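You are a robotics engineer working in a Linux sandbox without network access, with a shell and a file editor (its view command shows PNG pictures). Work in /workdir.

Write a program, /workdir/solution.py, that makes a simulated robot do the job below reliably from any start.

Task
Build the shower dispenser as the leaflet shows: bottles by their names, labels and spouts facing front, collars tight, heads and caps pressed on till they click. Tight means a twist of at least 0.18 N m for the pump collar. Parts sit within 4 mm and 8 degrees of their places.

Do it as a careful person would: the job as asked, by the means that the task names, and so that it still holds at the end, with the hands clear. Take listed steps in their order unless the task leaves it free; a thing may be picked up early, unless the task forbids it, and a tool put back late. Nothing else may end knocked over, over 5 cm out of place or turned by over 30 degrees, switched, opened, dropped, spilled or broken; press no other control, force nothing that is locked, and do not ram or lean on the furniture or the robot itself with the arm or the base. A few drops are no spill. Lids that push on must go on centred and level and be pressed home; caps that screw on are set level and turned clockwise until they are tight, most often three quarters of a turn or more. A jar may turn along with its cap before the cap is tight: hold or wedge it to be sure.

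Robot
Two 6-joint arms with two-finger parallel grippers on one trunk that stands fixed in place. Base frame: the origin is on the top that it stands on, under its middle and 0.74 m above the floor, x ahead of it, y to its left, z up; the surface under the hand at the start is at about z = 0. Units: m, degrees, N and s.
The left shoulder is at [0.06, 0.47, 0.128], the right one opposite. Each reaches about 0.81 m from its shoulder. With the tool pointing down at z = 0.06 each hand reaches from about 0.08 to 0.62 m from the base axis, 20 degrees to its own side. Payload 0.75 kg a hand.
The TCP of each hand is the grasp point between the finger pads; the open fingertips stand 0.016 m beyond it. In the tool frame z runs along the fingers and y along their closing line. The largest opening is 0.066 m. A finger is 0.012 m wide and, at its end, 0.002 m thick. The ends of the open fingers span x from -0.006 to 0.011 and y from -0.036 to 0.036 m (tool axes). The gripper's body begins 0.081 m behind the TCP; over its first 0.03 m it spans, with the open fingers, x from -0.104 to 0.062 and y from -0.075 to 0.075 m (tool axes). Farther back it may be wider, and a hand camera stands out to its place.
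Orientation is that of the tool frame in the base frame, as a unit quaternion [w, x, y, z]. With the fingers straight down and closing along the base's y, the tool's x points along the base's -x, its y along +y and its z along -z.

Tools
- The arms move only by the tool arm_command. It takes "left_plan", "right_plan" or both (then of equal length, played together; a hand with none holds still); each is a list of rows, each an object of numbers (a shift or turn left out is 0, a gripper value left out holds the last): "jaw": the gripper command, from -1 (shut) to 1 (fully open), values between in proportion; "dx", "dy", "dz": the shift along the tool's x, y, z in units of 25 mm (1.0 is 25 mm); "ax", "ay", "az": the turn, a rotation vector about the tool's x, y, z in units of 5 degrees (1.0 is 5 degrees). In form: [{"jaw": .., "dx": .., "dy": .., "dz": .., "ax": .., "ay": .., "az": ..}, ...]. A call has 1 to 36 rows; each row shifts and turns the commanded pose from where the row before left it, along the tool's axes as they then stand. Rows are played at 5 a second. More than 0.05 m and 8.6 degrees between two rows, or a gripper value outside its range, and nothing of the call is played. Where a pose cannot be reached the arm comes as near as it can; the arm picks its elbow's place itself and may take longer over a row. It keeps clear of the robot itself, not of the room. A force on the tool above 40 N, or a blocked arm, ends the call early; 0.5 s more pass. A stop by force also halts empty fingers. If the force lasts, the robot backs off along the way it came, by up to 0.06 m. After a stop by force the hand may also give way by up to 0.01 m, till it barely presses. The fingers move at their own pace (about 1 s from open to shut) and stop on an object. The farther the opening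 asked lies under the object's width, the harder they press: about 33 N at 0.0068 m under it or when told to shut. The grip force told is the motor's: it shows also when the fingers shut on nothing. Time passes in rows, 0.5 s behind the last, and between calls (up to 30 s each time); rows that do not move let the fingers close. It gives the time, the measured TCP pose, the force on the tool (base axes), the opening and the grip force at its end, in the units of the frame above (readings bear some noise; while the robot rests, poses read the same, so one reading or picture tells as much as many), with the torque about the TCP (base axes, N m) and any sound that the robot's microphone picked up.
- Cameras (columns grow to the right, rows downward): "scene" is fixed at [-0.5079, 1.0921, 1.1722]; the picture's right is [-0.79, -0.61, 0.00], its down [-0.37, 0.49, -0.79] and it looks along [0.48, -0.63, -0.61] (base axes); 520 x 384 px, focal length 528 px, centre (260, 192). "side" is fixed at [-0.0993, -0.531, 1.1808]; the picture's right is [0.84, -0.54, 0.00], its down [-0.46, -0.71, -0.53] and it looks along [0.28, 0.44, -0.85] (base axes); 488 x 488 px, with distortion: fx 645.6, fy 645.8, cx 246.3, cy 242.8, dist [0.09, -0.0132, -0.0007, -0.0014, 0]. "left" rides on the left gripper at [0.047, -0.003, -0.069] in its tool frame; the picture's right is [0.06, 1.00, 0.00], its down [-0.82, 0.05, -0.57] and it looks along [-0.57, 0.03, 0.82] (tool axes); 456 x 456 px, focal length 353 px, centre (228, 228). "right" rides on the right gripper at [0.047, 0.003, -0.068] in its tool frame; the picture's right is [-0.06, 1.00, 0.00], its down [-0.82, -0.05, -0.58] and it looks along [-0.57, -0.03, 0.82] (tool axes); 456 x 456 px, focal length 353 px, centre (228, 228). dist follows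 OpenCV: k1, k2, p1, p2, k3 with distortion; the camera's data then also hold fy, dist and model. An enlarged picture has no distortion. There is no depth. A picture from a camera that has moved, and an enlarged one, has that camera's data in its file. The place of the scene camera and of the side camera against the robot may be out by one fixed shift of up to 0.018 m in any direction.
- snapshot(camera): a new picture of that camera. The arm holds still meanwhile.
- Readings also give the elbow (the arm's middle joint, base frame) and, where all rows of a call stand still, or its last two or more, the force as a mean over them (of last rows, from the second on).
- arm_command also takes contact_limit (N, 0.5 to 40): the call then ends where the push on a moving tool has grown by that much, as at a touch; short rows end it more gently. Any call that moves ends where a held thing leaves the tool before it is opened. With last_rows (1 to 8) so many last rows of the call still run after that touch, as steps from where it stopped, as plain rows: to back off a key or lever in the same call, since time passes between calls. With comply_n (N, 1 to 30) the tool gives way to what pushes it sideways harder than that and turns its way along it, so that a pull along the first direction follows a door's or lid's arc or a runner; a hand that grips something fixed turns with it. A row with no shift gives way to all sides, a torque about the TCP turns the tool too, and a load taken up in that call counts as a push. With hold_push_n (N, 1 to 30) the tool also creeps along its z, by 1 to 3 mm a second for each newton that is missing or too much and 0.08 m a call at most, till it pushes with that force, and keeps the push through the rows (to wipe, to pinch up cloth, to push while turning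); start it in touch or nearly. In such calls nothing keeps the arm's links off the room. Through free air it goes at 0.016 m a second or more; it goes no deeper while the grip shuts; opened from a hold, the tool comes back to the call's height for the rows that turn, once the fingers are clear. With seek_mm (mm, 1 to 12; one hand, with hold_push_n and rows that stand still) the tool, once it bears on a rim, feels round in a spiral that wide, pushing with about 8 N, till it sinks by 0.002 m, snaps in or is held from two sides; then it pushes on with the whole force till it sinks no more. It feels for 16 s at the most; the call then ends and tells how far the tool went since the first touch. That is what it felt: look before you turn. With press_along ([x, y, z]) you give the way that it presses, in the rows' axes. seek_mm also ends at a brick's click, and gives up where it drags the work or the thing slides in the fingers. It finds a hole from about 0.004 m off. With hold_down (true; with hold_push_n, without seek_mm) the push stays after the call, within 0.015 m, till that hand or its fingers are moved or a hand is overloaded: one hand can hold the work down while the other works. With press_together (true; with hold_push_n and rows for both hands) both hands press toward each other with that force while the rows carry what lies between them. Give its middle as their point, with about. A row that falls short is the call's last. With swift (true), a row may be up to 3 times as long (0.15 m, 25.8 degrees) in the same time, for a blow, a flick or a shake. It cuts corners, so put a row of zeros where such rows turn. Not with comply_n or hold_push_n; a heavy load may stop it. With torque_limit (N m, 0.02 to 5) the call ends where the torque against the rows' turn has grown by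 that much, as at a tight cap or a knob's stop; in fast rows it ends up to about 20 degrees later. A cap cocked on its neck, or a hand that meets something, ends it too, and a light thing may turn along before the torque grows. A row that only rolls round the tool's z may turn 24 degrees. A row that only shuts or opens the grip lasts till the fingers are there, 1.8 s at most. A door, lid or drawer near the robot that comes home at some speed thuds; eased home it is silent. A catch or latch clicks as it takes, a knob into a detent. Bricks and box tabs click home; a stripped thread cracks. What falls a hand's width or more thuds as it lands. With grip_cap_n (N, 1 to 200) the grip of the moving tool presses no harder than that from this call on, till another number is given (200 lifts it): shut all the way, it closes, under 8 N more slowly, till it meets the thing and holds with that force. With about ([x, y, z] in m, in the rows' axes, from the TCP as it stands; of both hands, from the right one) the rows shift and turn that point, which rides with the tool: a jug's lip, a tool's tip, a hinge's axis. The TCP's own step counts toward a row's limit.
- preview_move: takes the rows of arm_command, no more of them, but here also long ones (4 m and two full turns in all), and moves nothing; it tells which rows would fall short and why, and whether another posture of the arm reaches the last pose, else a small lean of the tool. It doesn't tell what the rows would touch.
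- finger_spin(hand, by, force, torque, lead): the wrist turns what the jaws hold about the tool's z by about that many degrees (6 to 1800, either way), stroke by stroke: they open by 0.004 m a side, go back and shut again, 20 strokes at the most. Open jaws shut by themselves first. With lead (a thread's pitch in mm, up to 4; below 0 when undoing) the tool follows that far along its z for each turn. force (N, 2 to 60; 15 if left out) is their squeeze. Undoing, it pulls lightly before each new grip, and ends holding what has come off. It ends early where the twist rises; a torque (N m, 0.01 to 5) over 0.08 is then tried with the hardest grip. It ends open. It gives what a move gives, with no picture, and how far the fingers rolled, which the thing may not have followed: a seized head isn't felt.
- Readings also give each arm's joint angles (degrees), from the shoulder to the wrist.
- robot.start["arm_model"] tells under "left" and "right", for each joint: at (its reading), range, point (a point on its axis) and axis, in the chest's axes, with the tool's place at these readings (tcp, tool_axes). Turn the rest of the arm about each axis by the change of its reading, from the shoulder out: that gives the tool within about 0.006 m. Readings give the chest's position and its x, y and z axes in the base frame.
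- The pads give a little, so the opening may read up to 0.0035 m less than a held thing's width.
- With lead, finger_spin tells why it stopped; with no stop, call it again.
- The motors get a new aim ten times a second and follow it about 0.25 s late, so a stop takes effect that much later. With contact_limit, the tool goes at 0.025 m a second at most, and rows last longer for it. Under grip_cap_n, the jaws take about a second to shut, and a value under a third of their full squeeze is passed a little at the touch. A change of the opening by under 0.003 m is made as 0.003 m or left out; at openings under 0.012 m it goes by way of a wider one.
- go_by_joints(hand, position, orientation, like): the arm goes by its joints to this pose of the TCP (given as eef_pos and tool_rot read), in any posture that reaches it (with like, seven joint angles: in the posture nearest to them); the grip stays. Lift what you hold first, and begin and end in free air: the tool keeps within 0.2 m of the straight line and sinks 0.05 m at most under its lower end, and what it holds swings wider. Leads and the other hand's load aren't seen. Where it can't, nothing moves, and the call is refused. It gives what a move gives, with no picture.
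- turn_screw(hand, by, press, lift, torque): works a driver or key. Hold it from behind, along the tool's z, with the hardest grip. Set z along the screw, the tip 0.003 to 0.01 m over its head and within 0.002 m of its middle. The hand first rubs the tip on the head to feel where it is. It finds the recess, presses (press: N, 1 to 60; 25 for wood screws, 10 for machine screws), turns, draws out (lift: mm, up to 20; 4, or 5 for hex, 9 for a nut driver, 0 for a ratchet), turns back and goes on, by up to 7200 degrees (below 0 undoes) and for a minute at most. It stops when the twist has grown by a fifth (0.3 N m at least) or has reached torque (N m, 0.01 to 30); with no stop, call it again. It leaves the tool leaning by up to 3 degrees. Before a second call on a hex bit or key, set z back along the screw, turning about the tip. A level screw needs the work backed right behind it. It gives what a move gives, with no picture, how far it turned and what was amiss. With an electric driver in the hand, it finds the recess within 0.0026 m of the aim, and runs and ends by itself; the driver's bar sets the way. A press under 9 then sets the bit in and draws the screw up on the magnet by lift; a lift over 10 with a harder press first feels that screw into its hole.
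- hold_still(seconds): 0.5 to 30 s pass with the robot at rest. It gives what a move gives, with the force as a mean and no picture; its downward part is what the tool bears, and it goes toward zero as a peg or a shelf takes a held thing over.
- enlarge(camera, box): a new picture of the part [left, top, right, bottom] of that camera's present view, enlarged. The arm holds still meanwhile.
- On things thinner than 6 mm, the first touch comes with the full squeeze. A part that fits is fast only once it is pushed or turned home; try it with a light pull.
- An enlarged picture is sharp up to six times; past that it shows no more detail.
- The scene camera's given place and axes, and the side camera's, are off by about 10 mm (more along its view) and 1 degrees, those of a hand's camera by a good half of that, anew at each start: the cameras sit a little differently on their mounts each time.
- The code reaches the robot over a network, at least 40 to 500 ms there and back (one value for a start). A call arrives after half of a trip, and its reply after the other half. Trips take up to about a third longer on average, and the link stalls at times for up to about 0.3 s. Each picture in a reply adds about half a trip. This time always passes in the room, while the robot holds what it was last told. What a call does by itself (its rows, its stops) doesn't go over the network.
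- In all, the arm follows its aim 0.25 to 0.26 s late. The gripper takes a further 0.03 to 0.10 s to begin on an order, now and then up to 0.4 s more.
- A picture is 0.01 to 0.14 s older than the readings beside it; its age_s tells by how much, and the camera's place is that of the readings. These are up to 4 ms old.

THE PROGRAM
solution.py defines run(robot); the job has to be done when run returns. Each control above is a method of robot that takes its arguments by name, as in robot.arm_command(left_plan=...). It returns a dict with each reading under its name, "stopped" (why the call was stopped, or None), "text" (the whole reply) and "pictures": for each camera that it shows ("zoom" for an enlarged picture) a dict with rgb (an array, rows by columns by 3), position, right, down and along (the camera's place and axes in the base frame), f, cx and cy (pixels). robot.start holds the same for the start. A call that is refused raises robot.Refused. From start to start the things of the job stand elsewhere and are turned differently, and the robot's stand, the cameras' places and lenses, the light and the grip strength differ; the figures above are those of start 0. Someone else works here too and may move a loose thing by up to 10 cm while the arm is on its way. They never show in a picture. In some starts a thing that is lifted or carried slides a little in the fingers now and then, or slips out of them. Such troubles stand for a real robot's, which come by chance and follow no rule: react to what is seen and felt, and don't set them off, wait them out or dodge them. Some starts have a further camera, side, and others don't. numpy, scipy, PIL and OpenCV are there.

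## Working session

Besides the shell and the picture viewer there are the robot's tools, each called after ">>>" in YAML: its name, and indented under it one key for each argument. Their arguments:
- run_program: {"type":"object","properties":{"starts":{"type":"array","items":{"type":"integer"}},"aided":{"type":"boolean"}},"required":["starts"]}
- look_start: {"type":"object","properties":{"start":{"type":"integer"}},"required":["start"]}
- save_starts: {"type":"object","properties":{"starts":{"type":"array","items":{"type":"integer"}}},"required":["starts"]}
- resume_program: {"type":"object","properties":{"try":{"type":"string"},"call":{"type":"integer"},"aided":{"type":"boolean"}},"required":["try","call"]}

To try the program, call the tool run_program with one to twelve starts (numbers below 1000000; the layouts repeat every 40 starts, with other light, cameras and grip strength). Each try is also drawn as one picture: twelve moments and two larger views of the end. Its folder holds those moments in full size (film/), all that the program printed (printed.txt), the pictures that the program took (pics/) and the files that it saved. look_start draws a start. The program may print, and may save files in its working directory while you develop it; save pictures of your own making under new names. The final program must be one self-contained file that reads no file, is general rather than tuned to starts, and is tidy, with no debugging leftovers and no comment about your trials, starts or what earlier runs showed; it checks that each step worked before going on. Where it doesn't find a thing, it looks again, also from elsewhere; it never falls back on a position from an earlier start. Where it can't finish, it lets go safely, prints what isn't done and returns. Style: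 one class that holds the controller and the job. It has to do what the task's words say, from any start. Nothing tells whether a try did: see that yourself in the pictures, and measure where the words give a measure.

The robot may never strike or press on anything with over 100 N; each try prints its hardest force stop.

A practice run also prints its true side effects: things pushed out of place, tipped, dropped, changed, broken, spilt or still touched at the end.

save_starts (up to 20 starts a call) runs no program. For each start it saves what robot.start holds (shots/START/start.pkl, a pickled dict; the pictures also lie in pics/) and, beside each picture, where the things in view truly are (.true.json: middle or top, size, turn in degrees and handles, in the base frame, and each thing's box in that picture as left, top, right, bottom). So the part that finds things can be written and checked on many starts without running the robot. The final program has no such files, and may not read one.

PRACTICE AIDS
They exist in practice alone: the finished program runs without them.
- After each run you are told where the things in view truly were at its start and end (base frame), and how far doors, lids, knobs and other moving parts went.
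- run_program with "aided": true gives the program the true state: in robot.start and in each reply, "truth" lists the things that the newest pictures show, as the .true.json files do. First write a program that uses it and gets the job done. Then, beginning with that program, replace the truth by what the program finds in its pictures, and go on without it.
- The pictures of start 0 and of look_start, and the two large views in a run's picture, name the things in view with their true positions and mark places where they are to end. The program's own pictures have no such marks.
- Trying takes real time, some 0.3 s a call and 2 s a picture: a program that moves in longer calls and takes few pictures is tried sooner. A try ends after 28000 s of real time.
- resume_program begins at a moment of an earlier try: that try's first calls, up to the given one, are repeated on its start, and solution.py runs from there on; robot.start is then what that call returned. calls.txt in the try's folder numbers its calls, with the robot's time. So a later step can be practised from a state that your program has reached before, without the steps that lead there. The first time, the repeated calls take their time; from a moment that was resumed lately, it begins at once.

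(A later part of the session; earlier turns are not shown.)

>>> run_program:
  starts: [150,151,152,153,154,155,156,157,158,159]

```text
start 150: the program ran to its end; ended at 2127 s after 1221 calls; force stops 0; side effects: none; picture: runs/060_start150/film.png
truly, at the start (base frame, m): lock bar middle [0.369, 0.433, 0.004], turned 177.0 degrees; drip grid middle [0.079, 0.174, 0.007], turned -77.0 degrees; shampoo dispenser bottle middle [0.313, 0.341, 0.056], turned 69.0 degrees; soap pump middle [0.487, -0.121, 0.074], turned -91.0 degrees; conditioner dispenser bottle middle [0.364, 0.532, 0.056], turned -149.0 degrees; soap pump middle [0.486, -0.171, 0.074], turned -91.0 degrees; shower gel dispenser bottle middle [0.399, 0.116, 0.056], turned -52.0 degrees; soap pump middle [0.485, -0.221, 0.074], turned -91.0 degrees; pump collar middle [0.381, -0.155, 0.008], turned -128.0 degrees; pump head middle [0.14, -0.097, 0.009], turned -85.0 degrees; pump collar middle [0.354, -0.215, 0.008], turned -62.0 degrees; pump head middle [0.273, -0.205, 0.009], turned -80.0 degrees; pump collar middle [0.284, -0.305, 0.008], turned -98.0 degrees; pump head middle [0.132, -0.304, 0.009], turned -109.0 degrees; lock cap middle [0.161, 0.059, 0.008], turned -108.0 degrees; lock cap middle [0.184, 0.12, 0.008], turned -105.0 degrees
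truly, at the end (base frame, m): lock bar middle [0.299, 0.05, 0.115], turned 90.0 degrees; drip grid middle [0.244, 0.051, 0.029], turned -90.0 degrees; shampoo dispenser bottle middle [0.3, 0.122, 0.078], turned -92.0 degrees; conditioner dispenser bottle middle [0.299, 0.05, 0.078], turned -91.0 degrees; soap pump middle [0.299, 0.05, 0.1], turned -44.0 degrees; shower gel dispenser bottle middle [0.3, -0.022, 0.078], turned -90.0 degrees; soap pump middle [0.3, -0.022, 0.1], turned -76.0 degrees; pump collar middle [0.3, 0.122, 0.131], turned -136.0 degrees; pump head middle [0.286, 0.123, 0.162], turned -90.0 degrees; pump collar middle [0.299, 0.05, 0.131], turned -144.0 degrees; pump head middle [0.284, 0.05, 0.162], turned -91.0 degrees; pump collar middle [0.3, -0.022, 0.131], turned -75.0 degrees; pump head middle [0.285, -0.022, 0.162], turned -91.0 degrees; lock cap middle [0.3, -0.063, 0.127], turned -129.0 degrees; lock cap middle [0.3, 0.163, 0.127], turned -57.0 degrees; pump stand middle [0.486, -0.172, 0.054], turned -91.0 degrees
The dispenser is built.

start 151: the program ran to its end; ended at 2119 s after 1194 calls; force stops 0; side effects: none; picture: runs/060_start151/film.png
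truly, at the start (base frame, m): lock bar middle [0.479, 0.336, 0.004], turned 97.0 degrees; drip grid middle [0.044, 0.195, 0.007], turned 174.0 degrees; shampoo dispenser bottle middle [0.361, 0.296, 0.056], turned -94.0 degrees; soap pump middle [0.452, -0.24, 0.074], turned -113.0 degrees; conditioner dispenser bottle middle [0.28, 0.324, 0.056], turned -79.0 degrees; soap pump middle [0.432, -0.286, 0.074], turned -113.0 degrees; shower gel dispenser bottle middle [0.452, 0.103, 0.056], turned -69.0 degrees; soap pump middle [0.413, -0.332, 0.074], turned -113.0 degrees; pump collar middle [0.374, -0.088, 0.008], turned -105.0 degrees; pump head middle [0.255, -0.157, 0.009], turned 174.0 degrees; pump collar middle [0.425, -0.154, 0.008], turned -54.0 degrees; pump head middle [0.154, -0.164, 0.009], turned -81.0 degrees; pump collar middle [0.311, -0.259, 0.008], turned -82.0 degrees; pump head middle [0.101, -0.249, 0.009], turned -86.0 degrees; lock cap middle [0.18, 0.057, 0.008], turned 83.0 degrees; lock cap middle [0.157, -0.073, 0.008], turned 36.0 degrees
truly, at the end (base frame, m): lock bar middle [0.301, 0.05, 0.115], turned -90.0 degrees; drip grid middle [0.244, 0.05, 0.029], turned -90.0 degrees; shampoo dispenser bottle middle [0.3, 0.122, 0.078], turned -92.0 degrees; soap pump middle [0.3, 0.121, 0.1], turned -153.0 degrees; conditioner dispenser bottle middle [0.301, 0.05, 0.078], turned -89.0 degrees; soap pump middle [0.3, 0.051, 0.1], turned -70.0 degrees; shower gel dispenser bottle middle [0.299, -0.021, 0.078], turned -90.0 degrees; soap pump middle [0.3, -0.022, 0.1], turned -94.0 degrees; pump collar middle [0.3, 0.122, 0.131], turned 171.0 degrees; pump head middle [0.285, 0.121, 0.162], turned -91.0 degrees; pump collar middle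 [0.301, 0.05, 0.131], turned 98.0 degrees; pump head middle [0.285, 0.051, 0.162], turned -91.0 degrees; pump collar middle [0.299, -0.021, 0.131], turned -48.0 degrees; pump head middle [0.285, -0.021, 0.162], turned -91.0 degrees; lock cap middle [0.3, 0.163, 0.127], turned 127.0 degrees; lock cap middle [0.3, -0.063, 0.127], turned -11.0 degrees
The dispenser is built.

start 152: the program ran to its end; ended at 2138 s after 1236 calls; force stops 0; side effects: none; picture: runs/060_start152/film.png
truly, at the start (base frame, m): lock bar middle [0.243, 0.359, 0.004], turned -107.0 degrees; drip grid middle [-0.017, 0.242, 0.007], turned 102.0 degrees; shampoo dispenser bottle middle [0.393, 0.276, 0.056], turned -49.0 degrees; soap pump middle [0.407, -0.145, 0.074], turned -112.0 degrees; conditioner dispenser bottle middle [0.364, 0.408, 0.056], turned -120.0 degrees; soap pump middle [0.389, -0.192, 0.074], turned -112.0 degrees; shower gel dispenser bottle middle [0.343, 0.032, 0.056], turned -85.0 degrees; soap pump middle [0.37, -0.238, 0.074], turned -112.0 degrees; pump collar middle [0.268, -0.177, 0.008], turned -94.0 degrees; pump head middle [0.054, -0.079, 0.009], turned -119.0 degrees; pump collar middle [0.268, -0.26, 0.008], turned -92.0 degrees; pump head middle [0.149, -0.219, 0.009], turned 50.0 degrees; pump collar middle [0.293, -0.367, 0.008], turned -98.0 degrees; pump head middle [0.14, -0.282, 0.009], turned -53.0 degrees; lock cap middle [0.127, 0.038, 0.008], turned -59.0 degrees; lock cap middle [0.111, -0.042, 0.008], turned -92.0 degrees
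truly, at the end (base frame, m): lock bar middle [0.249, 0.0, 0.115], turned -90.0 degrees; drip grid middle [0.193, 0.001, 0.029], turned 90.0 degrees; shampoo dispenser bottle middle [0.25, 0.072, 0.078], turned -92.0 degrees; soap pump middle [0.25, 0.072, 0.1], turned -91.0 degrees; conditioner dispenser bottle middle [0.25, -0.001, 0.078], turned -90.0 degrees; shower gel dispenser bottle middle [0.25, -0.072, 0.078], turned -92.0 degrees; soap pump middle [0.25, -0.072, 0.1], turned -100.0 degrees; pump collar middle [0.25, 0.072, 0.131], turned -87.0 degrees; pump head middle [0.236, 0.072, 0.162], turned -90.0 degrees; pump collar middle [0.25, -0.001, 0.131], turned -53.0 degrees; pump head middle [0.235, -0.001, 0.162], turned -91.0 degrees; pump collar middle [0.25, -0.072, 0.131], turned -136.0 degrees; pump head middle [0.235, -0.072, 0.162], turned -90.0 degrees; lock cap middle [0.25, 0.113, 0.129], turned 46.0 degrees; lock cap middle [0.25, -0.113, 0.127], turned 87.0 degrees; pump stand middle [0.389, -0.192, 0.054], turned -112.0 degrees
The dispenser is built.

start 153: the program ran to its end; ended at 2105 s after 1184 calls; force stops 0; side effects: none; picture: runs/060_start153/film.png
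truly, at the start (base frame, m): lock bar middle [0.229, 0.4, 0.004], turned -138.0 degrees; drip grid middle [0.034, 0.128, 0.007], turned -141.0 degrees; shampoo dispenser bottle middle [0.423, 0.4, 0.056], turned 127.0 degrees; soap pump middle [0.47, -0.174, 0.074], turned -83.0 degrees; conditioner dispenser bottle middle [0.404, 0.499, 0.056], turned 140.0 degrees; soap pump middle [0.476, -0.223, 0.074], turned -83.0 degrees; shower gel dispenser bottle middle [0.407, 0.208, 0.056], turned -108.0 degrees; soap pump middle [0.483, -0.273, 0.074], turned -83.0 degrees; pump collar middle [0.381, -0.068, 0.008], turned -71.0 degrees; pump head middle [0.098, -0.068, 0.009], turned -69.0 degrees; pump collar middle [0.347, -0.13, 0.008], turned -91.0 degrees; pump head middle [0.197, -0.164, 0.009], turned -65.0 degrees; pump collar middle [0.342, -0.194, 0.008], turned 107.0 degrees; pump head middle [0.256, -0.241, 0.009], turned -103.0 degrees; lock cap middle [0.164, 0.107, 0.008], turned -81.0 degrees; lock cap middle [0.124, 0.026, 0.008], turned -83.0 degrees
truly, at the end (base frame, m): lock bar middle [0.3, 0.05, 0.115], turned 90.0 degrees; drip grid middle [0.244, 0.051, 0.029], turned -90.0 degrees; shampoo dispenser bottle middle [0.3, 0.122, 0.078], turned -92.0 degrees; soap pump middle [0.3, 0.122, 0.1], turned -9.0 degrees; conditioner dispenser bottle middle [0.3, 0.05, 0.078], turned -92.0 degrees; soap pump middle [0.3, 0.05, 0.1], turned -62.0 degrees; shower gel dispenser bottle middle [0.3, -0.022, 0.078], turned -92.0 degrees; soap pump middle [0.3, -0.022, 0.1], turned -47.0 degrees; pump collar middle [0.3, 0.122, 0.131], turned 115.0 degrees; pump head middle [0.286, 0.122, 0.162], turned -90.0 degrees; pump collar middle [0.3, 0.05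, 0.131], turned -136.0 degrees; pump head middle [0.285, 0.05, 0.162], turned -90.0 degrees; pump collar middle [0.3, -0.022, 0.131], turned 144.0 degrees; pump head middle [0.285, -0.021, 0.162], turned -91.0 degrees; lock cap middle [0.3, 0.163, 0.127], turned 56.0 degrees; lock cap middle [0.3, -0.063, 0.127], turned 115.0 degrees
The dispenser is built.

start 154: the program ran to its end; ended at 2043 s after 1208 calls; force stops 0; side effects: none; picture: runs/060_start154/film.png
truly, at the start (base frame, m): lock bar middle [0.305, 0.34, 0.004], turned -90.0 degrees; drip grid middle [0.124, 0.207, 0.007], turned -47.0 degrees; shampoo dispenser bottle middle [0.388, 0.359, 0.056], turned 47.0 degrees; soap pump middle [0.423, -0.241, 0.074], turned -90.0 degrees; conditioner dispenser bottle middle [0.302, 0.517, 0.056], turned 139.0 degrees; soap pump middle [0.423, -0.291, 0.074], turned -90.0 degrees; shower gel dispenser bottle middle [0.4, 0.208, 0.056], turned -69.0 degrees; soap pump middle [0.423, -0.341, 0.074], turned -90.0 degrees; pump collar middle [0.314, -0.119, 0.008], turned -67.0 degrees; pump head middle [0.148, -0.019, 0.009], turned -86.0 degrees; pump collar middle [0.304, -0.2, 0.008], turned -140.0 degrees; pump head middle [0.179, -0.166, 0.009], turned 36.0 degrees; pump collar middle [0.319, -0.298, 0.008], turned -63.0 degrees; pump head middle [0.178, -0.238, 0.009], turned -106.0 degrees; lock cap middle [0.164, 0.093, 0.008], turned -98.0 degrees; lock cap middle [0.171, 0.03, 0.008], turned -102.0 degrees
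truly, at the end (base frame, m): lock bar middle [0.3, 0.049, 0.115], turned -90.0 degrees; drip grid middle [0.244, 0.049, 0.029], turned -90.0 degrees; shampoo dispenser bottle middle [0.301, 0.122, 0.078], turned -90.0 degrees; soap pump middle [0.301, 0.122, 0.1], turned -159.0 degrees; conditioner dispenser bottle middle [0.3, 0.05, 0.078], turned -91.0 degrees; soap pump middle [0.3, 0.05, 0.1], turned -60.0 degrees; shower gel dispenser bottle middle [0.3, -0.023, 0.078], turned -91.0 degrees; soap pump middle [0.3, -0.022, 0.1], turned -60.0 degrees; pump collar middle [0.301, 0.122, 0.131], turned -148.0 degrees; pump head middle [0.286, 0.122, 0.162], turned -90.0 degrees; pump collar middle [0.3, 0.05, 0.131], turned -11.0 degrees; pump head middle [0.285, 0.05, 0.162], turned -91.0 degrees; pump collar middle [0.3, -0.023, 0.131], turned -25.0 degrees; pump head middle [0.285, -0.022, 0.162], turned -90.0 degrees; lock cap middle [0.3, 0.163, 0.127], turned -72.0 degrees; lock cap middle [0.3, -0.063, 0.127], turned -151.0 degrees
The dispenser is built.

start 155: the program ran to its end; ended at 2175 s after 1207 calls; force stops 0; side effects: none; picture: runs/060_start155/film.png
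truly, at the start (base frame, m): lock bar middle [0.301, 0.346, 0.004], turned -90.0 degrees; drip grid middle [0.046, 0.235, 0.007], turned -18.0 degrees; shampoo dispenser bottle middle [0.429, 0.334, 0.056], turned -140.0 degrees; soap pump middle [0.433, -0.22, 0.074], turned -94.0 degrees; conditioner dispenser bottle middle [0.403, 0.478, 0.056], turned -76.0 degrees; soap pump middle [0.429, -0.27, 0.074], turned -94.0 degrees; shower gel dispenser bottle middle [0.463, 0.104, 0.056], turned -59.0 degrees; soap pump middle [0.426, -0.32, 0.074], turned -94.0 degrees; pump collar middle [0.321, -0.159, 0.008], turned -115.0 degrees; pump head middle [0.249, -0.162, 0.009], turned -97.0 degrees; pump collar middle [0.295, -0.224, 0.008], turned -70.0 degrees; pump head middle [0.099, -0.11, 0.009], turned -108.0 degrees; pump collar middle [0.325, -0.318, 0.008], turned -88.0 degrees; pump head middle [0.179, -0.294, 0.009], turned 88.0 degrees; lock cap middle [0.166, 0.055, 0.008], turned -71.0 degrees; lock cap middle [0.152, -0.042, 0.008], turned -99.0 degrees
truly, at the end (base frame, m): lock bar middle [0.301, 0.05, 0.115], turned 90.0 degrees; drip grid middle [0.244, 0.05, 0.029], turned -90.0 degrees; shampoo dispenser bottle middle [0.301, 0.121, 0.078], turned -90.0 degrees; soap pump middle [0.301, 0.122, 0.1], turned 44.0 degrees; conditioner dispenser bottle middle [0.3, 0.05, 0.078], turned -89.0 degrees; soap pump middle [0.3, 0.05, 0.1], turned -112.0 degrees; shower gel dispenser bottle middle [0.3, -0.022, 0.078], turned -92.0 degrees; soap pump middle [0.3, -0.022, 0.1], turned -56.0 degrees; pump collar middle [0.301, 0.121, 0.131], turned -62.0 degrees; pump head middle [0.286, 0.122, 0.162], turned -91.0 degrees; pump collar middle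 [0.3, 0.05, 0.131], turned -155.0 degrees; pump head middle [0.285, 0.05, 0.162], turned -91.0 degrees; pump collar middle [0.3, -0.022, 0.131], turned 53.0 degrees; pump head middle [0.285, -0.022, 0.162], turned -90.0 degrees; lock cap middle [0.3, 0.163, 0.127], turned 65.0 degrees; lock cap middle [0.3, -0.063, 0.127], turned 110.0 degrees
The dispenser is built.

start 156: the program ran to its end; ended at 2100 s after 1206 calls; force stops 0; side effects: none; picture: runs/060_start156/film.png
truly, at the start (base frame, m): lock bar middle [0.222, 0.396, 0.004], turned 95.0 degrees; drip grid middle [0.069, 0.15, 0.007], turned -74.0 degrees; shampoo dispenser bottle middle [0.39, 0.287, 0.056], turned -84.0 degrees; soap pump middle [0.408, -0.109, 0.074], turned -115.0 degrees; conditioner dispenser bottle middle [0.356, 0.45, 0.056], turned -18.0 degrees; soap pump middle [0.387, -0.155, 0.074], turned -115.0 degrees; shower gel dispenser bottle middle [0.363, 0.093, 0.056], turned 5.0 degrees; soap pump middle [0.366, -0.2, 0.074], turned -115.0 degrees; pump collar middle [0.237, -0.112, 0.008], turned 9.0 degrees; pump head middle [0.157, -0.158, 0.009], turned -89.0 degrees; pump collar middle [0.24, -0.214, 0.008], turned -75.0 degrees; pump head middle [0.06, -0.206, 0.009], turned -67.0 degrees; pump collar middle [0.265, -0.283, 0.008], turned 143.0 degrees; pump head middle [0.161, -0.327, 0.009], turned -92.0 degrees; lock cap middle [0.138, 0.102, 0.008], turned -105.0 degrees; lock cap middle [0.12, -0.021, 0.008], turned 98.0 degrees
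truly, at the end (base frame, m): lock bar middle [0.25, 0.049, 0.115], turned 90.0 degrees; drip grid middle [0.194, 0.05, 0.029], turned -90.0 degrees; shampoo dispenser bottle middle [0.251, 0.121, 0.078], turned -90.0 degrees; soap pump middle [0.25, 0.122, 0.1], turned -41.0 degrees; conditioner dispenser bottle middle [0.25, 0.05, 0.078], turned -92.0 degrees; soap pump middle [0.25, 0.05, 0.1], turned -94.0 degrees; shower gel dispenser bottle middle [0.25, -0.022, 0.078], turned -92.0 degrees; soap pump middle [0.25, -0.022, 0.1], turned -93.0 degrees; pump collar middle [0.251, 0.121, 0.131], turned -72.0 degrees; pump head middle [0.235, 0.122, 0.162], turned -90.0 degrees; pump collar middle [0.25, 0.05, 0.131], turned -68.0 degrees; pump head middle [0.235, 0.05, 0.162], turned -90.0 degrees; pump collar middle [0.25, -0.022, 0.131], turned -123.0 degrees; pump head middle [0.236, -0.022, 0.162], turned -90.0 degrees; lock cap middle [0.25, 0.163, 0.127], turned -41.0 degrees; lock cap middle [0.25, -0.063, 0.127], turned 23.0 degrees
Trying again: the left arm fell short of its way
The dispenser is built.

start 157: the program ran to its end; ended at 2268 s after 1258 calls; force stops 0; side effects: none; picture: runs/060_start157/film.png
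truly, at the start (base frame, m): lock bar middle [0.312, 0.23, 0.004], turned -89.0 degrees; drip grid middle [0.147, 0.212, 0.007], turned -40.0 degrees; shampoo dispenser bottle middle [0.488, 0.22, 0.056], turned -97.0 degrees; soap pump middle [0.474, -0.185, 0.074], turned -102.0 degrees; conditioner dispenser bottle middle [0.479, 0.3, 0.056], turned 153.0 degrees; soap pump middle [0.464, -0.234, 0.074], turned -102.0 degrees; shower gel dispenser bottle middle [0.402, 0.099, 0.056], turned -81.0 degrees; soap pump middle [0.454, -0.283, 0.074], turned -102.0 degrees; pump collar middle [0.186, -0.242, 0.008], turned -84.0 degrees; pump head middle [0.111, -0.156, 0.009], turned 40.0 degrees; pump collar middle [0.345, -0.262, 0.008], turned -73.0 degrees; pump head middle [0.264, -0.288, 0.009], turned -62.0 degrees; pump collar middle [0.421, -0.373, 0.008], turned -55.0 degrees; pump head middle [0.331, -0.356, 0.009], turned -90.0 degrees; lock cap middle [0.096, 0.007, 0.008], turned -41.0 degrees; lock cap middle [0.163, -0.147, 0.008], turned -115.0 degrees
truly, at the end (base frame, m): lock bar middle [0.3, -0.05, 0.115], turned -90.0 degrees; drip grid middle [0.244, -0.05, 0.029], turned -90.0 degrees; shampoo dispenser bottle middle [0.3, 0.022, 0.078], turned -91.0 degrees; conditioner dispenser bottle middle [0.3, -0.05, 0.078], turned -93.0 degrees; soap pump middle [0.3, -0.05, 0.1], turned -79.0 degrees; shower gel dispenser bottle middle [0.3, -0.122, 0.078], turned -92.0 degrees; soap pump middle [0.3, -0.122, 0.1], turned -74.0 degrees; pump collar middle [0.3, -0.05, 0.131], turned -123.0 degrees; pump head middle [0.285, 0.023, 0.162], turned -90.0 degrees; pump collar middle [0.3, 0.022, 0.131], turned -50.0 degrees; pump head middle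 [0.285, -0.05, 0.162], turned -90.0 degrees; pump collar middle [0.3, -0.122, 0.131], turned 2.0 degrees; pump head middle [0.285, -0.122, 0.162], turned -90.0 degrees; lock cap middle [0.3, 0.063, 0.127], turned -101.0 degrees; lock cap middle [0.3, -0.163, 0.127], turned -124.0 degrees; pump stand middle [0.464, -0.234, 0.054], turned -102.0 degrees
The dispenser is built.

start 158: the program ran to its end; ended at 2322 s after 1201 calls; force stops 0; side effects: none; picture: runs/060_start158/film.png
truly, at the start (base frame, m): lock bar middle [0.216, 0.236, 0.004], turned -16.0 degrees; drip grid middle [0.509, 0.248, 0.007], turned 88.0 degrees; shampoo dispenser bottle middle [0.445, 0.211, 0.056], turned -75.0 degrees; soap pump middle [0.438, -0.305, 0.074], turned -92.0 degrees; conditioner dispenser bottle middle [0.383, 0.377, 0.056], turned 165.0 degrees; soap pump middle [0.437, -0.355, 0.074], turned -92.0 degrees; shower gel dispenser bottle middle [0.42, 0.023, 0.056], turned -74.0 degrees; soap pump middle [0.435, -0.405, 0.074], turned -92.0 degrees; pump collar middle [0.388, -0.183, 0.008], turned 52.0 degrees; pump head middle [0.186, -0.216, 0.009], turned -73.0 degrees; pump collar middle [0.292, -0.34, 0.008], turned 87.0 degrees; pump head middle [0.339, -0.265, 0.009], turned -69.0 degrees; pump collar middle [0.354, -0.33, 0.008], turned -58.0 degrees; pump head middle [0.2, -0.373, 0.009], turned -58.0 degrees; lock cap middle [0.137, 0.051, 0.008], turned 46.0 degrees; lock cap middle [0.169, 0.007, 0.008], turned 43.0 degrees
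truly, at the end (base frame, m): lock bar middle [0.299, -0.05, 0.115], turned -90.0 degrees; drip grid middle [0.244, -0.05, 0.029], turned 90.0 degrees; shampoo dispenser bottle middle [0.3, 0.022, 0.078], turned -90.0 degrees; conditioner dispenser bottle middle [0.3, -0.05, 0.078], turned -93.0 degrees; soap pump middle [0.3, -0.05, 0.1], turned -48.0 degrees; shower gel dispenser bottle middle [0.301, -0.122, 0.078], turned -90.0 degrees; soap pump middle [0.301, -0.122, 0.1], turned -50.0 degrees; pump collar middle [0.3, 0.022, 0.131], turned 20.0 degrees; pump head middle [0.285, 0.021, 0.162], turned -90.0 degrees; pump collar middle [0.301, -0.122, 0.131], turned 36.0 degrees; pump head middle [0.285, -0.05, 0.162], turned -91.0 degrees; pump collar middle [0.3, -0.05, 0.131], turned -6.0 degrees; pump head middle [0.286, -0.122, 0.162], turned -90.0 degrees; lock cap middle [0.3, -0.163, 0.127], turned 136.0 degrees; lock cap middle [0.3, 0.063, 0.129], turned -151.0 degrees; pump stand middle [0.437, -0.355, 0.054], turned -92.0 degrees
The dispenser is built.

start 159: the program ran to its end; ended at 2520 s after 1196 calls; force stops 0; side effects: none; picture: runs/060_start159/film.png
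truly, at the start (base frame, m): lock bar middle [0.221, 0.379, 0.004], turned -82.0 degrees; drip grid middle [0.047, 0.219, 0.007], turned 125.0 degrees; shampoo dispenser bottle middle [0.391, 0.284, 0.056], turned -85.0 degrees; soap pump middle [0.358, -0.154, 0.074], turned -82.0 degrees; conditioner dispenser bottle middle [0.408, 0.424, 0.056], turned 151.0 degrees; soap pump middle [0.365, -0.203, 0.074], turned -82.0 degrees; shower gel dispenser bottle middle [0.37, 0.167, 0.056], turned -172.0 degrees; soap pump middle [0.372, -0.253, 0.074], turned -82.0 degrees; pump collar middle [0.379, -0.027, 0.008], turned -52.0 degrees; pump head middle [0.086, -0.084, 0.009], turned 143.0 degrees; pump collar middle [0.276, -0.144, 0.008], turned -88.0 degrees; pump head middle [0.157, -0.145, 0.009], turned -97.0 degrees; pump collar middle [0.281, -0.327, 0.008], turned -97.0 degrees; pump head middle [0.232, -0.219, 0.009], turned 71.0 degrees; lock cap middle [0.194, 0.206, 0.008], turned -75.0 degrees; lock cap middle [0.135, 0.061, 0.008], turned 50.0 degrees
truly, at the end (base frame, m): lock bar middle [0.25, 0.051, 0.115], turned -90.0 degrees; drip grid middle [0.193, 0.05, 0.029], turned 90.0 degrees; shampoo dispenser bottle middle [0.25, 0.122, 0.078], turned -92.0 degrees; soap pump middle [0.25, 0.122, 0.1], turned -144.0 degrees; conditioner dispenser bottle middle [0.25, 0.05, 0.078], turned -92.0 degrees; soap pump middle [0.251, 0.05, 0.1], turned -48.0 degrees; shower gel dispenser bottle middle [0.25, -0.022, 0.078], turned -92.0 degrees; soap pump middle [0.25, -0.022, 0.1], turned -49.0 degrees; pump collar middle [0.25, 0.122, 0.131], turned -83.0 degrees; pump head middle [0.235, 0.122, 0.162], turned -90.0 degrees; pump collar middle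 [0.25, 0.05, 0.131], turned -66.0 degrees; pump head middle [0.236, 0.05, 0.162], turned -89.0 degrees; pump collar middle [0.25, -0.022, 0.131], turned -169.0 degrees; pump head middle [0.236, -0.021, 0.162], turned -90.0 degrees; lock cap middle [0.25, 0.163, 0.127], turned -45.0 degrees; lock cap middle [0.25, -0.063, 0.127], turned 51.0 degrees
The dispenser is built.
```

```bash
cd /workdir && cmp solution.py solution_060.py && echo same && for s in 150 151 152 153 154 155 156 157 158 159; do echo "== $s: $(cat runs/060_start$s/printed.txt | tr '\n' '|')"; done; ls runs/060_start150 runs/060_start150/film; head -20 runs/060_start150/calls.txt; echo
```

```text
same
== 150: The dispenser is built.|
== 151: The dispenser is built.|
== 152: The dispenser is built.|
== 153: The dispenser is built.|
== 154: The dispenser is built.|
== 155: The dispenser is built.|
== 156: Trying again: the left arm fell short of its way|The dispenser is built.|
== 157: The dispenser is built.|
== 158: The dispenser is built.|
== 159: The dispenser is built.|
runs/060_start150:
calls.txt
film
film.png
pics
printed.txt
solution.py

runs/060_start150/film:
00_0s.png
01_69s.png
02_127s.png
03_227s.png
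04_354s.png
05_540s.png
06_741s.png
07_1014s.png
08_1253s.png
09_1546s.png
10_1814s.png
11_2127s.png
1 0.2 s preview_move
2 2.8 s arm_command
3 3.6 s go_by_joints
4 3.8 s preview_move
5 7.0 s arm_command
6 7.8 s go_by_joints
7 9.9 s arm_command
8 10.0 s snapshot
9 12.2 s arm_command
10 12.3 s snapshot
11 14.6 s arm_command
12 14.7 s snapshot
13 17.2 s arm_command
14 17.3 s snapshot
15 19.6 s arm_command
16 19.7 s snapshot
17 21.5 s arm_command
18 21.6 s snapshot
19 29.0 s arm_command
20 29.1 s snapshot
```

View /workdir/runs/060_start158/film.png

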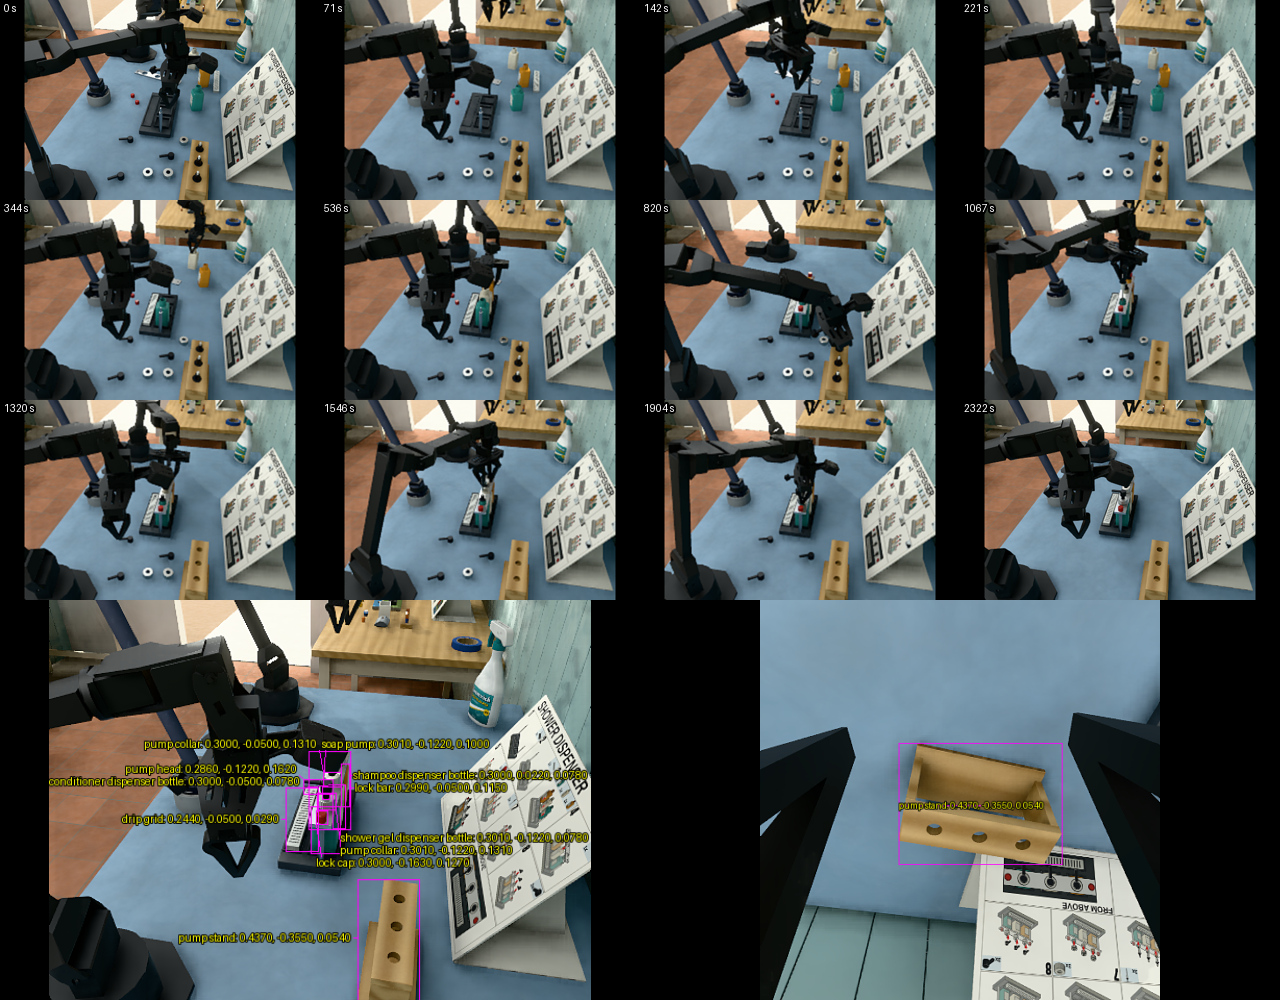

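```bash
cd /workdir && sed -n 1185,1620p solution.py
```

```text
class Builder:
    """Drives the arms and builds the dispenser. A step that fails raises RuntimeError."""

    def __init__(self, robot):
        self.robot = robot
        self.reading = robot.start
        self.arms = [make_arm(name, robot.start) for name in ("left", "right")]
        self.fixtures = [(MAST, np.eye(4))] + [(ARM_FOOT, at(*arm.shoulder[:2])) for arm in self.arms]
        self.base = np.eye(4)
        self.parts, self.sounds = [], []

    # -- moving

    def send(self, arm, rows, may_stop=False, **options):
        """Play rows; tells whether they ran to their end."""
        for first in range(0, len(rows), 36):
            try:
                self.note(self.robot.arm_command(**{arm.name + "_plan": rows[first:first + 36]}, **options))
            except self.robot.Refused:
                start_afresh(arm)
                raise
            stopped = self.reading["stopped"]
            if stopped:
                arm.command = arm.q
            elif "out of reach" in self.reading["text"]:
                start_afresh(arm)
                stopped = f"the {arm.name} arm fell short of its way"
            if arm.held and (arm.opening < arm.held.kind.width - 0.005 or "left the tool" in (stopped or "")):
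                part, arm.held = arm.held, None
                part.pose, part.lost = self.tool(arm) @ part.in_hand, True
                raise RuntimeError(f"the {part.kind.name} slipped out of the fingers")
            if stopped and not may_stop:
                raise RuntimeError(stopped)
            if stopped:
                return False
        return True

    def note(self, reading):
        self.reading = reading
        if reading.get("heard"):
            self.sounds.append(str(reading["heard"]))
        for arm in self.arms:
            arm.q = backward(at(*-arm.shoulder) @ read_pose(reading, arm.name))
            arm.opening = reading[arm.name + "_gripper_width"]

    def clicked(self, since):
        """Whether something has snapped home, and not come off again, after so many sounds."""
        sounds = " ".join(self.sounds[since:])
        return max(sounds.rfind("snap"), sounds.rfind("click")) > sounds.rfind("pop")

    def tool(self, arm):
        return tool_pose(arm, arm.q)

    def follow(self, arm, way, speed=0.17, ending=REST, learn=0.7, **options):
        """Move through postures; what is missed at the end corrects the commands that follow."""
        rows, last = [], arm.q
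        for q in paced([arm.q, *way], speed):
            moved = abs(q - last) > JITTER
            arm.direction = np.where(moved, np.sign(q - last), arm.direction)
            last = np.where(moved, q, last)
            command = q + arm.bias + lead(q, arm.direction)
            rows += short_rows(arm.command, command)
            arm.command = command
        done = self.send(arm, rows + ending, **options)
        if done:
            arm.bias = (arm.bias + learn * (way[-1] - arm.q).clip(-1.5, 1.5)).clip(-4, 4)
        return done

    def glide(self, arm, pose, speed=0.06, **options):
        return self.follow(arm, straight(arm, self.tool(arm), pose), speed, SHIVER + REST, **options)

    def settle(self, arm, pose, tolerance=0.0006):
        """Come to a pose exactly; tells whether the way down to it was free."""
        bias, held_up = arm.bias, 0
        for tries in range(8):
            self.glide(arm, pose)
            off = (self.tool(arm) - pose)[:3, 3]
            held_up = held_up + off[2] if off[2] > 0.0018 else 0
            if held_up > 0.009:
                arm.bias = bias
                return False
            if norm(off * [1, 1, 0.4]) < tolerance * max(1, tries / 2):
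                break
        return True

    def preview(self, arm, postures):
        """What the robot, which keeps clear of itself, says of a way through postures."""
        way = [arm.command, *postures[::-1 - len(postures) // 36][::-1]]
        return self.robot.preview_move(**{arm.name + "_plan": [row(*step) for step in zip(way, way[1:])]})["text"]

    def cross(self, arm, q):
        """Go to a posture by the best way that the robot can follow."""
        ways = routes(arm, q, self.obstacles())
        allowed = (way for way in ways if "short" not in self.preview(arm, paced([arm.q, *way], 0.1)))
        self.follow(arm, next(allowed, ways[0]))

    def travel(self, arm, q):
        self.park(self.other(arm))
        arm.parked = False
        self.cross(arm, q)

    def park(self, arm):
        """Take an arm out of the way; it ends on a pose given outright, from which later rows count."""
        if not arm.parked:
            q = outlook(arm, 15, 0.2, 0.28)
            self.cross(arm, q)
            pose = at(*arm.shoulder) @ forward(q)
            quaternion = np.roll(Rotation.from_matrix(pose[:3, :3]).as_quat(), 1)
            self.note(self.robot.go_by_joints(hand=arm.name, position=pose[:3, 3].tolist(),
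                                              orientation=quaternion.tolist()))
            arm.command, arm.bias, arm.parked = q, np.zeros(6), True

    def set_jaw(self, arm, opening, force=200):
        self.send(arm, [{"jaw": float(np.clip(2 * opening / OPEN - 1, -1, 1))}], grip_cap_n=force)

    def other(self, arm):
        return self.arms[arm is self.arms[0]]

    def nearer_arm(self, pose):
        return min(self.arms, key=lambda arm: norm(pose[:2, 3] - arm.shoulder[:2]))

    # -- looking

    def obstacles(self, *without):
        hidden_parts = [arm.held for arm in self.arms] + list(without)
        return self.fixtures + [(BASE, self.base)] + [
            (part.kind.form, part.pose) for part in self.parts
            if not part.lost and not any(part is other for other in hidden_parts)]

    def seated(self):
        return [part for part in self.parts if part.seat is not None]

    def free_seats(self, kind):
        return [self.base @ seat for seat in kind.seats if not any(part.seat is seat for part in self.parts)]

    def assembly(self):
        return joined([(BASE, np.zeros(3))]
                      + [(part.kind.form, apply(part.seat, (0, 0, part.proud))) for part in self.seated()])

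    def look(self, arm):
        picture = self.robot.snapshot(camera=arm.name)["pictures"][arm.name]
        return make_view(arm, picture, arm.opening)

    def look_from(self, arm, postures):
        """Views from postures that lie high over everything."""
        views = []
        for q in postures:
            if q is not None:
                if views or not self.parts:
                    self.follow(arm, [q])
                else:
                    self.travel(arm, q)
                views.append(self.look(arm))
        return views

    def first_sight(self, arm, views):
        """A view that shows the base plainly, if need be a new one, and the base's rough place."""
        farther = (view for inward in (75, 55, 95, 35)
                   for view in self.look_from(arm, [outlook(arm, inward, 0.4, 0.3, 10)]))
        for view in itertools.chain(views, farther):
            if (found := spot_base(place_view(view))).plain:
                return view, at(*found.pose[:2, 3])
        raise RuntimeError("the base is not to be seen")

    def survey(self, arm):
        """Views of the arm's side of the table. The arm's errors are learnt from those of the base."""
        arm.parked, arm.error = False, 0 * ERROR_SPREAD
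        views = self.look_from(arm, [outlook(arm, inward, 0.17, 0.3, -8) for inward in (-12, 25, 62, 100)]
                               + [outlook(arm, inward, 0.33, 0.3) for inward in (85, 65)])
        arm.table, arm.sightings = usual_colour(views), [sight_fingers(arm, views)]
        calibrate(arm, self.base)
        first, guess = self.first_sight(arm, views[:-3:-1])
        if arm is self.arms[0]:
            self.base = guess
        close = self.look_from(arm, [
            gaze(arm, apply(guess, (-0.02, 0, DECK)), arm.side * roll, lean, distance, 0.2)
            for roll, lean, distance in ((150, 20, 0.33), (80, 10, 0.33), (0, 0, 0.31),
                                         (0, 25, 0.4), (-80, 10, 0.33), (-155, 35, 0.36))])
        for rough, batch in ((True, [first] + close), (False, views + close)):
            fits = [spot_base(view) if rough else sight_base(view, [self.base]) for view in batch]
            arm.sightings[1:] = [sighting(view.q, view, found) for view, found in zip(batch, fits) if found.plain]
            calibrate(arm, self.base)
            if arm is self.arms[0]:
                self.base = at(*-arm.error[STAND][:2]) @ self.base
            misfits = calibrate(arm, self.base)
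            for view in views + close:
                place_view(view)
        if (misfits < 6).sum() < 6:
            raise RuntimeError(f"the {arm.name} arm's sightings of the base do not agree")
        views += close + self.look_from(arm, [outlook(arm, inward, 0.31, 0.3) for inward in (42, 20, -2)])
        self.park(arm)
        return views

    def prepare(self):
        """Views of the whole table, with both arms calibrated against the base."""
        self.withdraw()
        views = [view for arm in self.arms for view in self.survey(arm)]
        shift = np.mean([arm.error[STAND] for arm in self.arms], 0) * [1, 1, 0]
        self.base = at(*-shift) @ self.base
        for arm in self.arms:
            calibrate(arm, self.base)
        return [place_view(view) for view in views]

    def scan(self):
        """Fresh views of the whole table, from other places than the survey's."""
        return [view for arm in self.arms for view in self.look_from(
            arm, [outlook(arm, inward, 0.2, 0.3) for inward in (-20, 10, 45, 80, 105)]
            + [outlook(arm, inward, 0.42, 0.28, 10) for inward in (75, 55, 35, 15)])]

    def look_around(self, arm, pose, rolls=(-70, 0, 70)):
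        target = pose[:3, 3] * [1, 1, 0]
        return self.look_from(arm, [gaze(arm, target, roll, 0, 0.38, 0.22, 22) for roll in rolls])

    def take_stock(self, views):
        """Find everything on the table, the large things first."""
        self.parts, fresh = [], []
        for kind in (LEAFLET_STAND, PUMP_RACK, SHOWER_GEL, SHAMPOO, CONDITIONER, LOCK_BAR, DRIP_GRID,
                     PUMP_COLLAR, PUMP_HEAD, LOCK_CAP):
            count = len(kind.seats) or 1
            poses = find(views, kind, self.obstacles(), count)
            if len(poses) < count:
                fresh = fresh or self.scan()
                poses += find(fresh, kind, self.obstacles() + [(kind.form, pose) for pose in poses],
                              count - len(poses))
            for pose in poses + [None] * (count - len(poses)):
                self.parts.append(make_part(kind, pose))
            if kind is PUMP_RACK:
                rack = self.parts[-1]
                self.parts += [make_part(SOAP_PUMP, None if rack.lost else rack.pose @ hole, rack, hole)
                               for hole in RACK_HOLES]
        for part in self.parts:
            if part.kind.form is BOTTLE and not part.lost:
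                self.read_label(part, views)

    def read_label(self, part, views):
        """Turn a bottle's pose so that its front is the side with the label."""
        arm, views, tried = self.nearer_arm(part.pose), list(views), []
        target = apply(part.pose, (0, 0, 0.045))
        rolls = [wrap(bearing((part.pose @ side)[:, 0]) - bearing(target - arm.shoulder)) for side in SIDES]
        while True:
            marks = label_marks(views, part.pose, self.obstacles(part))
            if marks.max() > 0.5 or (marks.max() >= 0 and (marks < -0.25).sum() == 3):
                break
            untried = [(aside, side) for aside in (0, 35, -35) for side in np.argsort(np.abs(rolls))
                       if (aside, side) not in tried and (marks[side] >= -0.25 or marks.max() < 0)]
            if not untried:
                break
            aside, side = untried[0]
            tried.append(untried[0])
            roll = np.clip(wrap(rolls[side] + aside), -160, 160)
            views += self.look_from(arm, [gaze(arm, target, roll, 0, 0.24, 0.18, 30)])
        part.pose = part.pose @ SIDES[marks.argmax()]

    def places_to_look(self, kind, last, others):
        """Views and the region to search in them: near a thing's last place, then everywhere,
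        then close to what looks most like it."""
        def near(pose, reach):
            region = np.clip(pose[:2, 3] + [[-reach], [reach]], *TABLE)
            return self.look_around(self.nearer_arm(pose), pose), region

        if last is not None:
            yield near(last, 0.28)
        views = self.scan()
        yield views, TABLE
        for pose in find(views, kind, others, 3, least=0.25):
            yield near(pose, 0.15)

    def hangs_somewhere(self, pump):
        """Whether a pump that has left the fingers hangs in its rack or in a bottle."""
        hole = pump.home.pose @ pump.hole
        for pose in sorted([hole, *self.free_seats(SOAP_PUMP)], key=lambda pose: apart(pose, pump.pose)):
            arm = self.nearer_arm(pose)
            for view in self.look_from(arm, [gaze(arm, apply(pose, (0, 0, FLANGE)), 0, 0, 0.18, 0.22)]):
                if examine(view, SOAP_PUMP, pose, self.obstacles(pump)).sure > 0.7:
                    pump.pose, pump.rack, pump.lost = pose, pump.home if pose is hole else None, False
                    return True
        return False

    def search(self, part):
        """Find a thing that is not where it was."""
        thing = part.rack or part
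        if thing.kind is SOAP_PUMP and self.hangs_somewhere(thing):
            return
        pumps = [other for other in self.parts if other.rack is thing]
        others = self.obstacles(thing, *pumps)
        for views, region in self.places_to_look(thing.kind, thing.pose, others):
            if poses := views and find(views, thing.kind, others, 1, region):
                break
        else:
            raise RuntimeError(f"the {thing.kind.name} is not to be seen")
        if pumps and thing.pose is not None and poses[0][:3, 0] @ thing.pose[:3, 0] < 0:
            poses[0] = poses[0] @ turn(2, 180)
        part.vouched = thing.pose is not None and apart(poses[0], thing.pose) < 0.004
        thing.pose, thing.lost = poses[0], False
        for pump in pumps:
            pump.pose, pump.lost = thing.pose @ pump.hole, False
        if thing.kind.form is BOTTLE:
            self.read_label(thing, views)

    def move_base(self, pose):
        self.base = at(*pose[:2, 3], 0, bearing(pose[:, 0]))
        for part in self.seated():
            part.pose = self.base @ part.seat @ at(z=part.proud)

    def beside_base(self, arm):
        """All that may hide the dispenser from an arm's camera."""
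        others = [item for item in self.obstacles(*self.seated()) if item[0] is not BASE]
        return others + ([(arm.held.kind.form, self.tool(arm) @ arm.held.in_hand)] if arm.held else [])

    def sight_dispenser(self, arm, view):
        """The base's pose as a view has it, or None if the view does not show it near its place."""
        form, others = self.assembly(), self.beside_base(arm)
        found = fit([view], form, self.base, (0.0015, 0.0015, 0.0007, 0.15, 0.15, 0.5), (8, 6, 4, 3, 3), others)
        if found.quality < 0.6:
            wider = refit(view, form, self.base, (0.006, 0.006, 0.0007, 0.15, 0.15, 3), others)
            agreed = apart(wider.pose, found.pose) < 0.003
            found = found if agreed else wider
            if found.quality < (0.38 if agreed else 0.55):
                return None
        if found.count > 150:
            self.move_base(found.pose)
        return found.pose

    def way_is_free(self, arm, shift):
        way = [motor_angles(arm, at(*shift * t) @ self.tool(arm)) for t in np.linspace(0.2, 1, 5)]
        return within_reach(way[-1]) and gaps_along(arm, way, self.obstacles()).min() > 0.008

    def track_base(self, arm, view):
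        """The base's pose from over a seat; the hand moves aside if it sees too little."""
        form, others, tool = self.assembly(), self.beside_base(arm), self.tool(arm)
        shifts = [turn(2, yaw)[:2, 0] * length for length in (0, 0.035, 0.07) for yaw in range(0, 360, 45)]
        shift = max((shift for shift in shifts if not shift.any() or self.way_is_free(arm, shift)),
                    key=lambda shift: min(160, len(visible_edges(view, form, at(*-shift) @ self.base,
                                                                 others).points)))
        if shift.any():
            self.glide(arm, at(*shift) @ tool)
            view = self.look(arm)
        return self.sight_dispenser(arm, view)

    def find_base(self, first):
        """Look for the base from high up, in case it has been moved; if need be with the other hand."""
        form, found = self.assembly(), []
        for arm, (roll, lean) in itertools.product((first, self.other(first)),
                                                   ((0, 10), (70, 10), (-70, 10), (0, 30))):
            q = gaze(arm, apply(self.base, (-0.02, 0, 0.04)), roll, lean, 0.38, 0.3, 18)
            for view in self.look_from(arm, [q]):
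                others = self.beside_base(arm)
                starts = slide(view, form, [at(x, y) @ self.base @ turn(2, yaw) for yaw in range(-36, 37, 3)
                                            for x in (-0.08, 0, 0.08) for y in (-0.08, 0, 0.08)],
                               np.eye(3)[:2], 0.04, others)
                found += [best_fit(view, form, [], start, (0.003, 0.003, 0.0007, 0.15, 0.15, 2), others)
                          for start in starts[:4]]
            best = max(found, key=lambda match: (match.quality - 0.4) * match.count, default=None)
            if best and best.quality > 0.5 and best.count > 150:
                return self.move_base(best.pose)
        raise RuntimeError("the base is not to be seen")

    def check_grip(self, arm, view):
        """See how the held part sits in the fingers."""
        part, tool = arm.held, self.tool(arm)
        part.in_hand = inverse(tool) @ in_fingers(view, part.kind, tool, part.in_hand).pose

    # -- handling

    def allows(self, arm, q):
        """Whether the robot would go to a posture."""
        self.park(self.other(arm))
        return "last pose" not in self.preview(arm, np.linspace(arm.command, q, 9)[1:])

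    def has_room(self, arm, tool, gap=-SPARE):
        """Whether the arm could bring its load down to a pose of the tool and let go there."""
        low, high = (motor_angles(arm, at(z=rise) @ tool) for rise in (0, arm.held.kind.entry + 0.01))
        balls = arm_balls(arm, low, arm.opening + 0.01)
        return (within_reach(low, 2) and within_reach(high, np.array([2, 2, 10, 2, 2, 2]))
                and all(z > radius for _, _, z, radius in balls if radius)
                and clearances(self.obstacles(), [balls])[0] > gap and self.allows(arm, low))

    def landing(self, arm, poses, in_hand):
        """The first of some poses at which an arm can set down what it holds."""
        for pose in poses:
            if self.has_room(arm, pose @ inverse(in_hand), 0.002):
                return pose
        raise RuntimeError(f"the {arm.held.kind.name} cannot be set down as it is held")

    def best_pair(self, starts, ends, limit):
        """The cheapest pair of holds that the robot allows, if it costs less than limit."""
        for cost, *pair in pairs(starts, ends):
            if cost >= limit:
                break
            for hold in pair:
                if hold.allowed is None:
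                    hold.allowed = self.allows(hold.arm, hold.q)
            if all(hold.allowed for hold in pair):
                return cost, pair
        return np.inf, None

    def plan(self, part, goal):
        """A hold to take a part by, how it is turned when set down, and where: at goal or on the way."""
        kind, others = part.kind, self.obstacles(part)
        here = holds(self.arms, kind, part.pose, kind.entry + 0.03, others, kind.makeshifts)
        there = holds(self.arms, kind, goal, kind.lift, others)
        for sort, hold in here.items():
            hold.cost += 0.3 * part.tried.count(sort)
        for hold in there.values():
            if kind.form is BOTTLE or kind.clicks:
                hold.cost += 6 * (hold.lean < -10)  # the camera would see only its top
        (least, chosen), place, detour = self.best_pair(here, there, np.inf), goal, 2 if kind.clicks else 5
        if least > detour + 1:
            stations = free_spots(self.arms, kind, others)[:40]
            if kind is SOAP_PUMP:
                stations = self.free_seats(kind)
            for station in stations:
                between = holds(self.arms, kind, station, kind.entry + 0.03, others, kind.makeshifts)
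                cost, pair = self.best_pair(here, between, least - detour)
                cost += detour + self.best_pair(between, there, least - detour - cost)[0] if pair else 0
                if cost < least:
                    least, chosen, place = cost, pair, station
                if least < detour + 1.5:
                    break
        if chosen is None:
            for pose in find(self.scan(), kind, self.obstacles()):  # something else was taken for it
                part.pose, part.lost = pose, True
            raise RuntimeError(f"no arm can bring the {kind.name} to its place")
        part.tried.append(chosen[0].sort)
        return chosen[0], turn(2, chosen[1].heading - chosen[0].heading), place

    def still_there(self, view, part, slack):
        """Whether a view shows a part about where it is thought to be; its pose is brought up to date."""
        others, before = self.obstacles(part), part.pose
        found = examine(view, part.kind, before, others, slack)
        doubtful = (found.sure < 0.45 and found.quality < 0.85
                    or abs(overhang(view, part.kind, found.pose, others)) > 0.005)
        part.lost = doubtful and not (part.vouched and found.quality > 0.5)
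        if not part.lost:
            part.pose = found.pose
        return not part.lost and apart(part.pose, before) < 0.008
```

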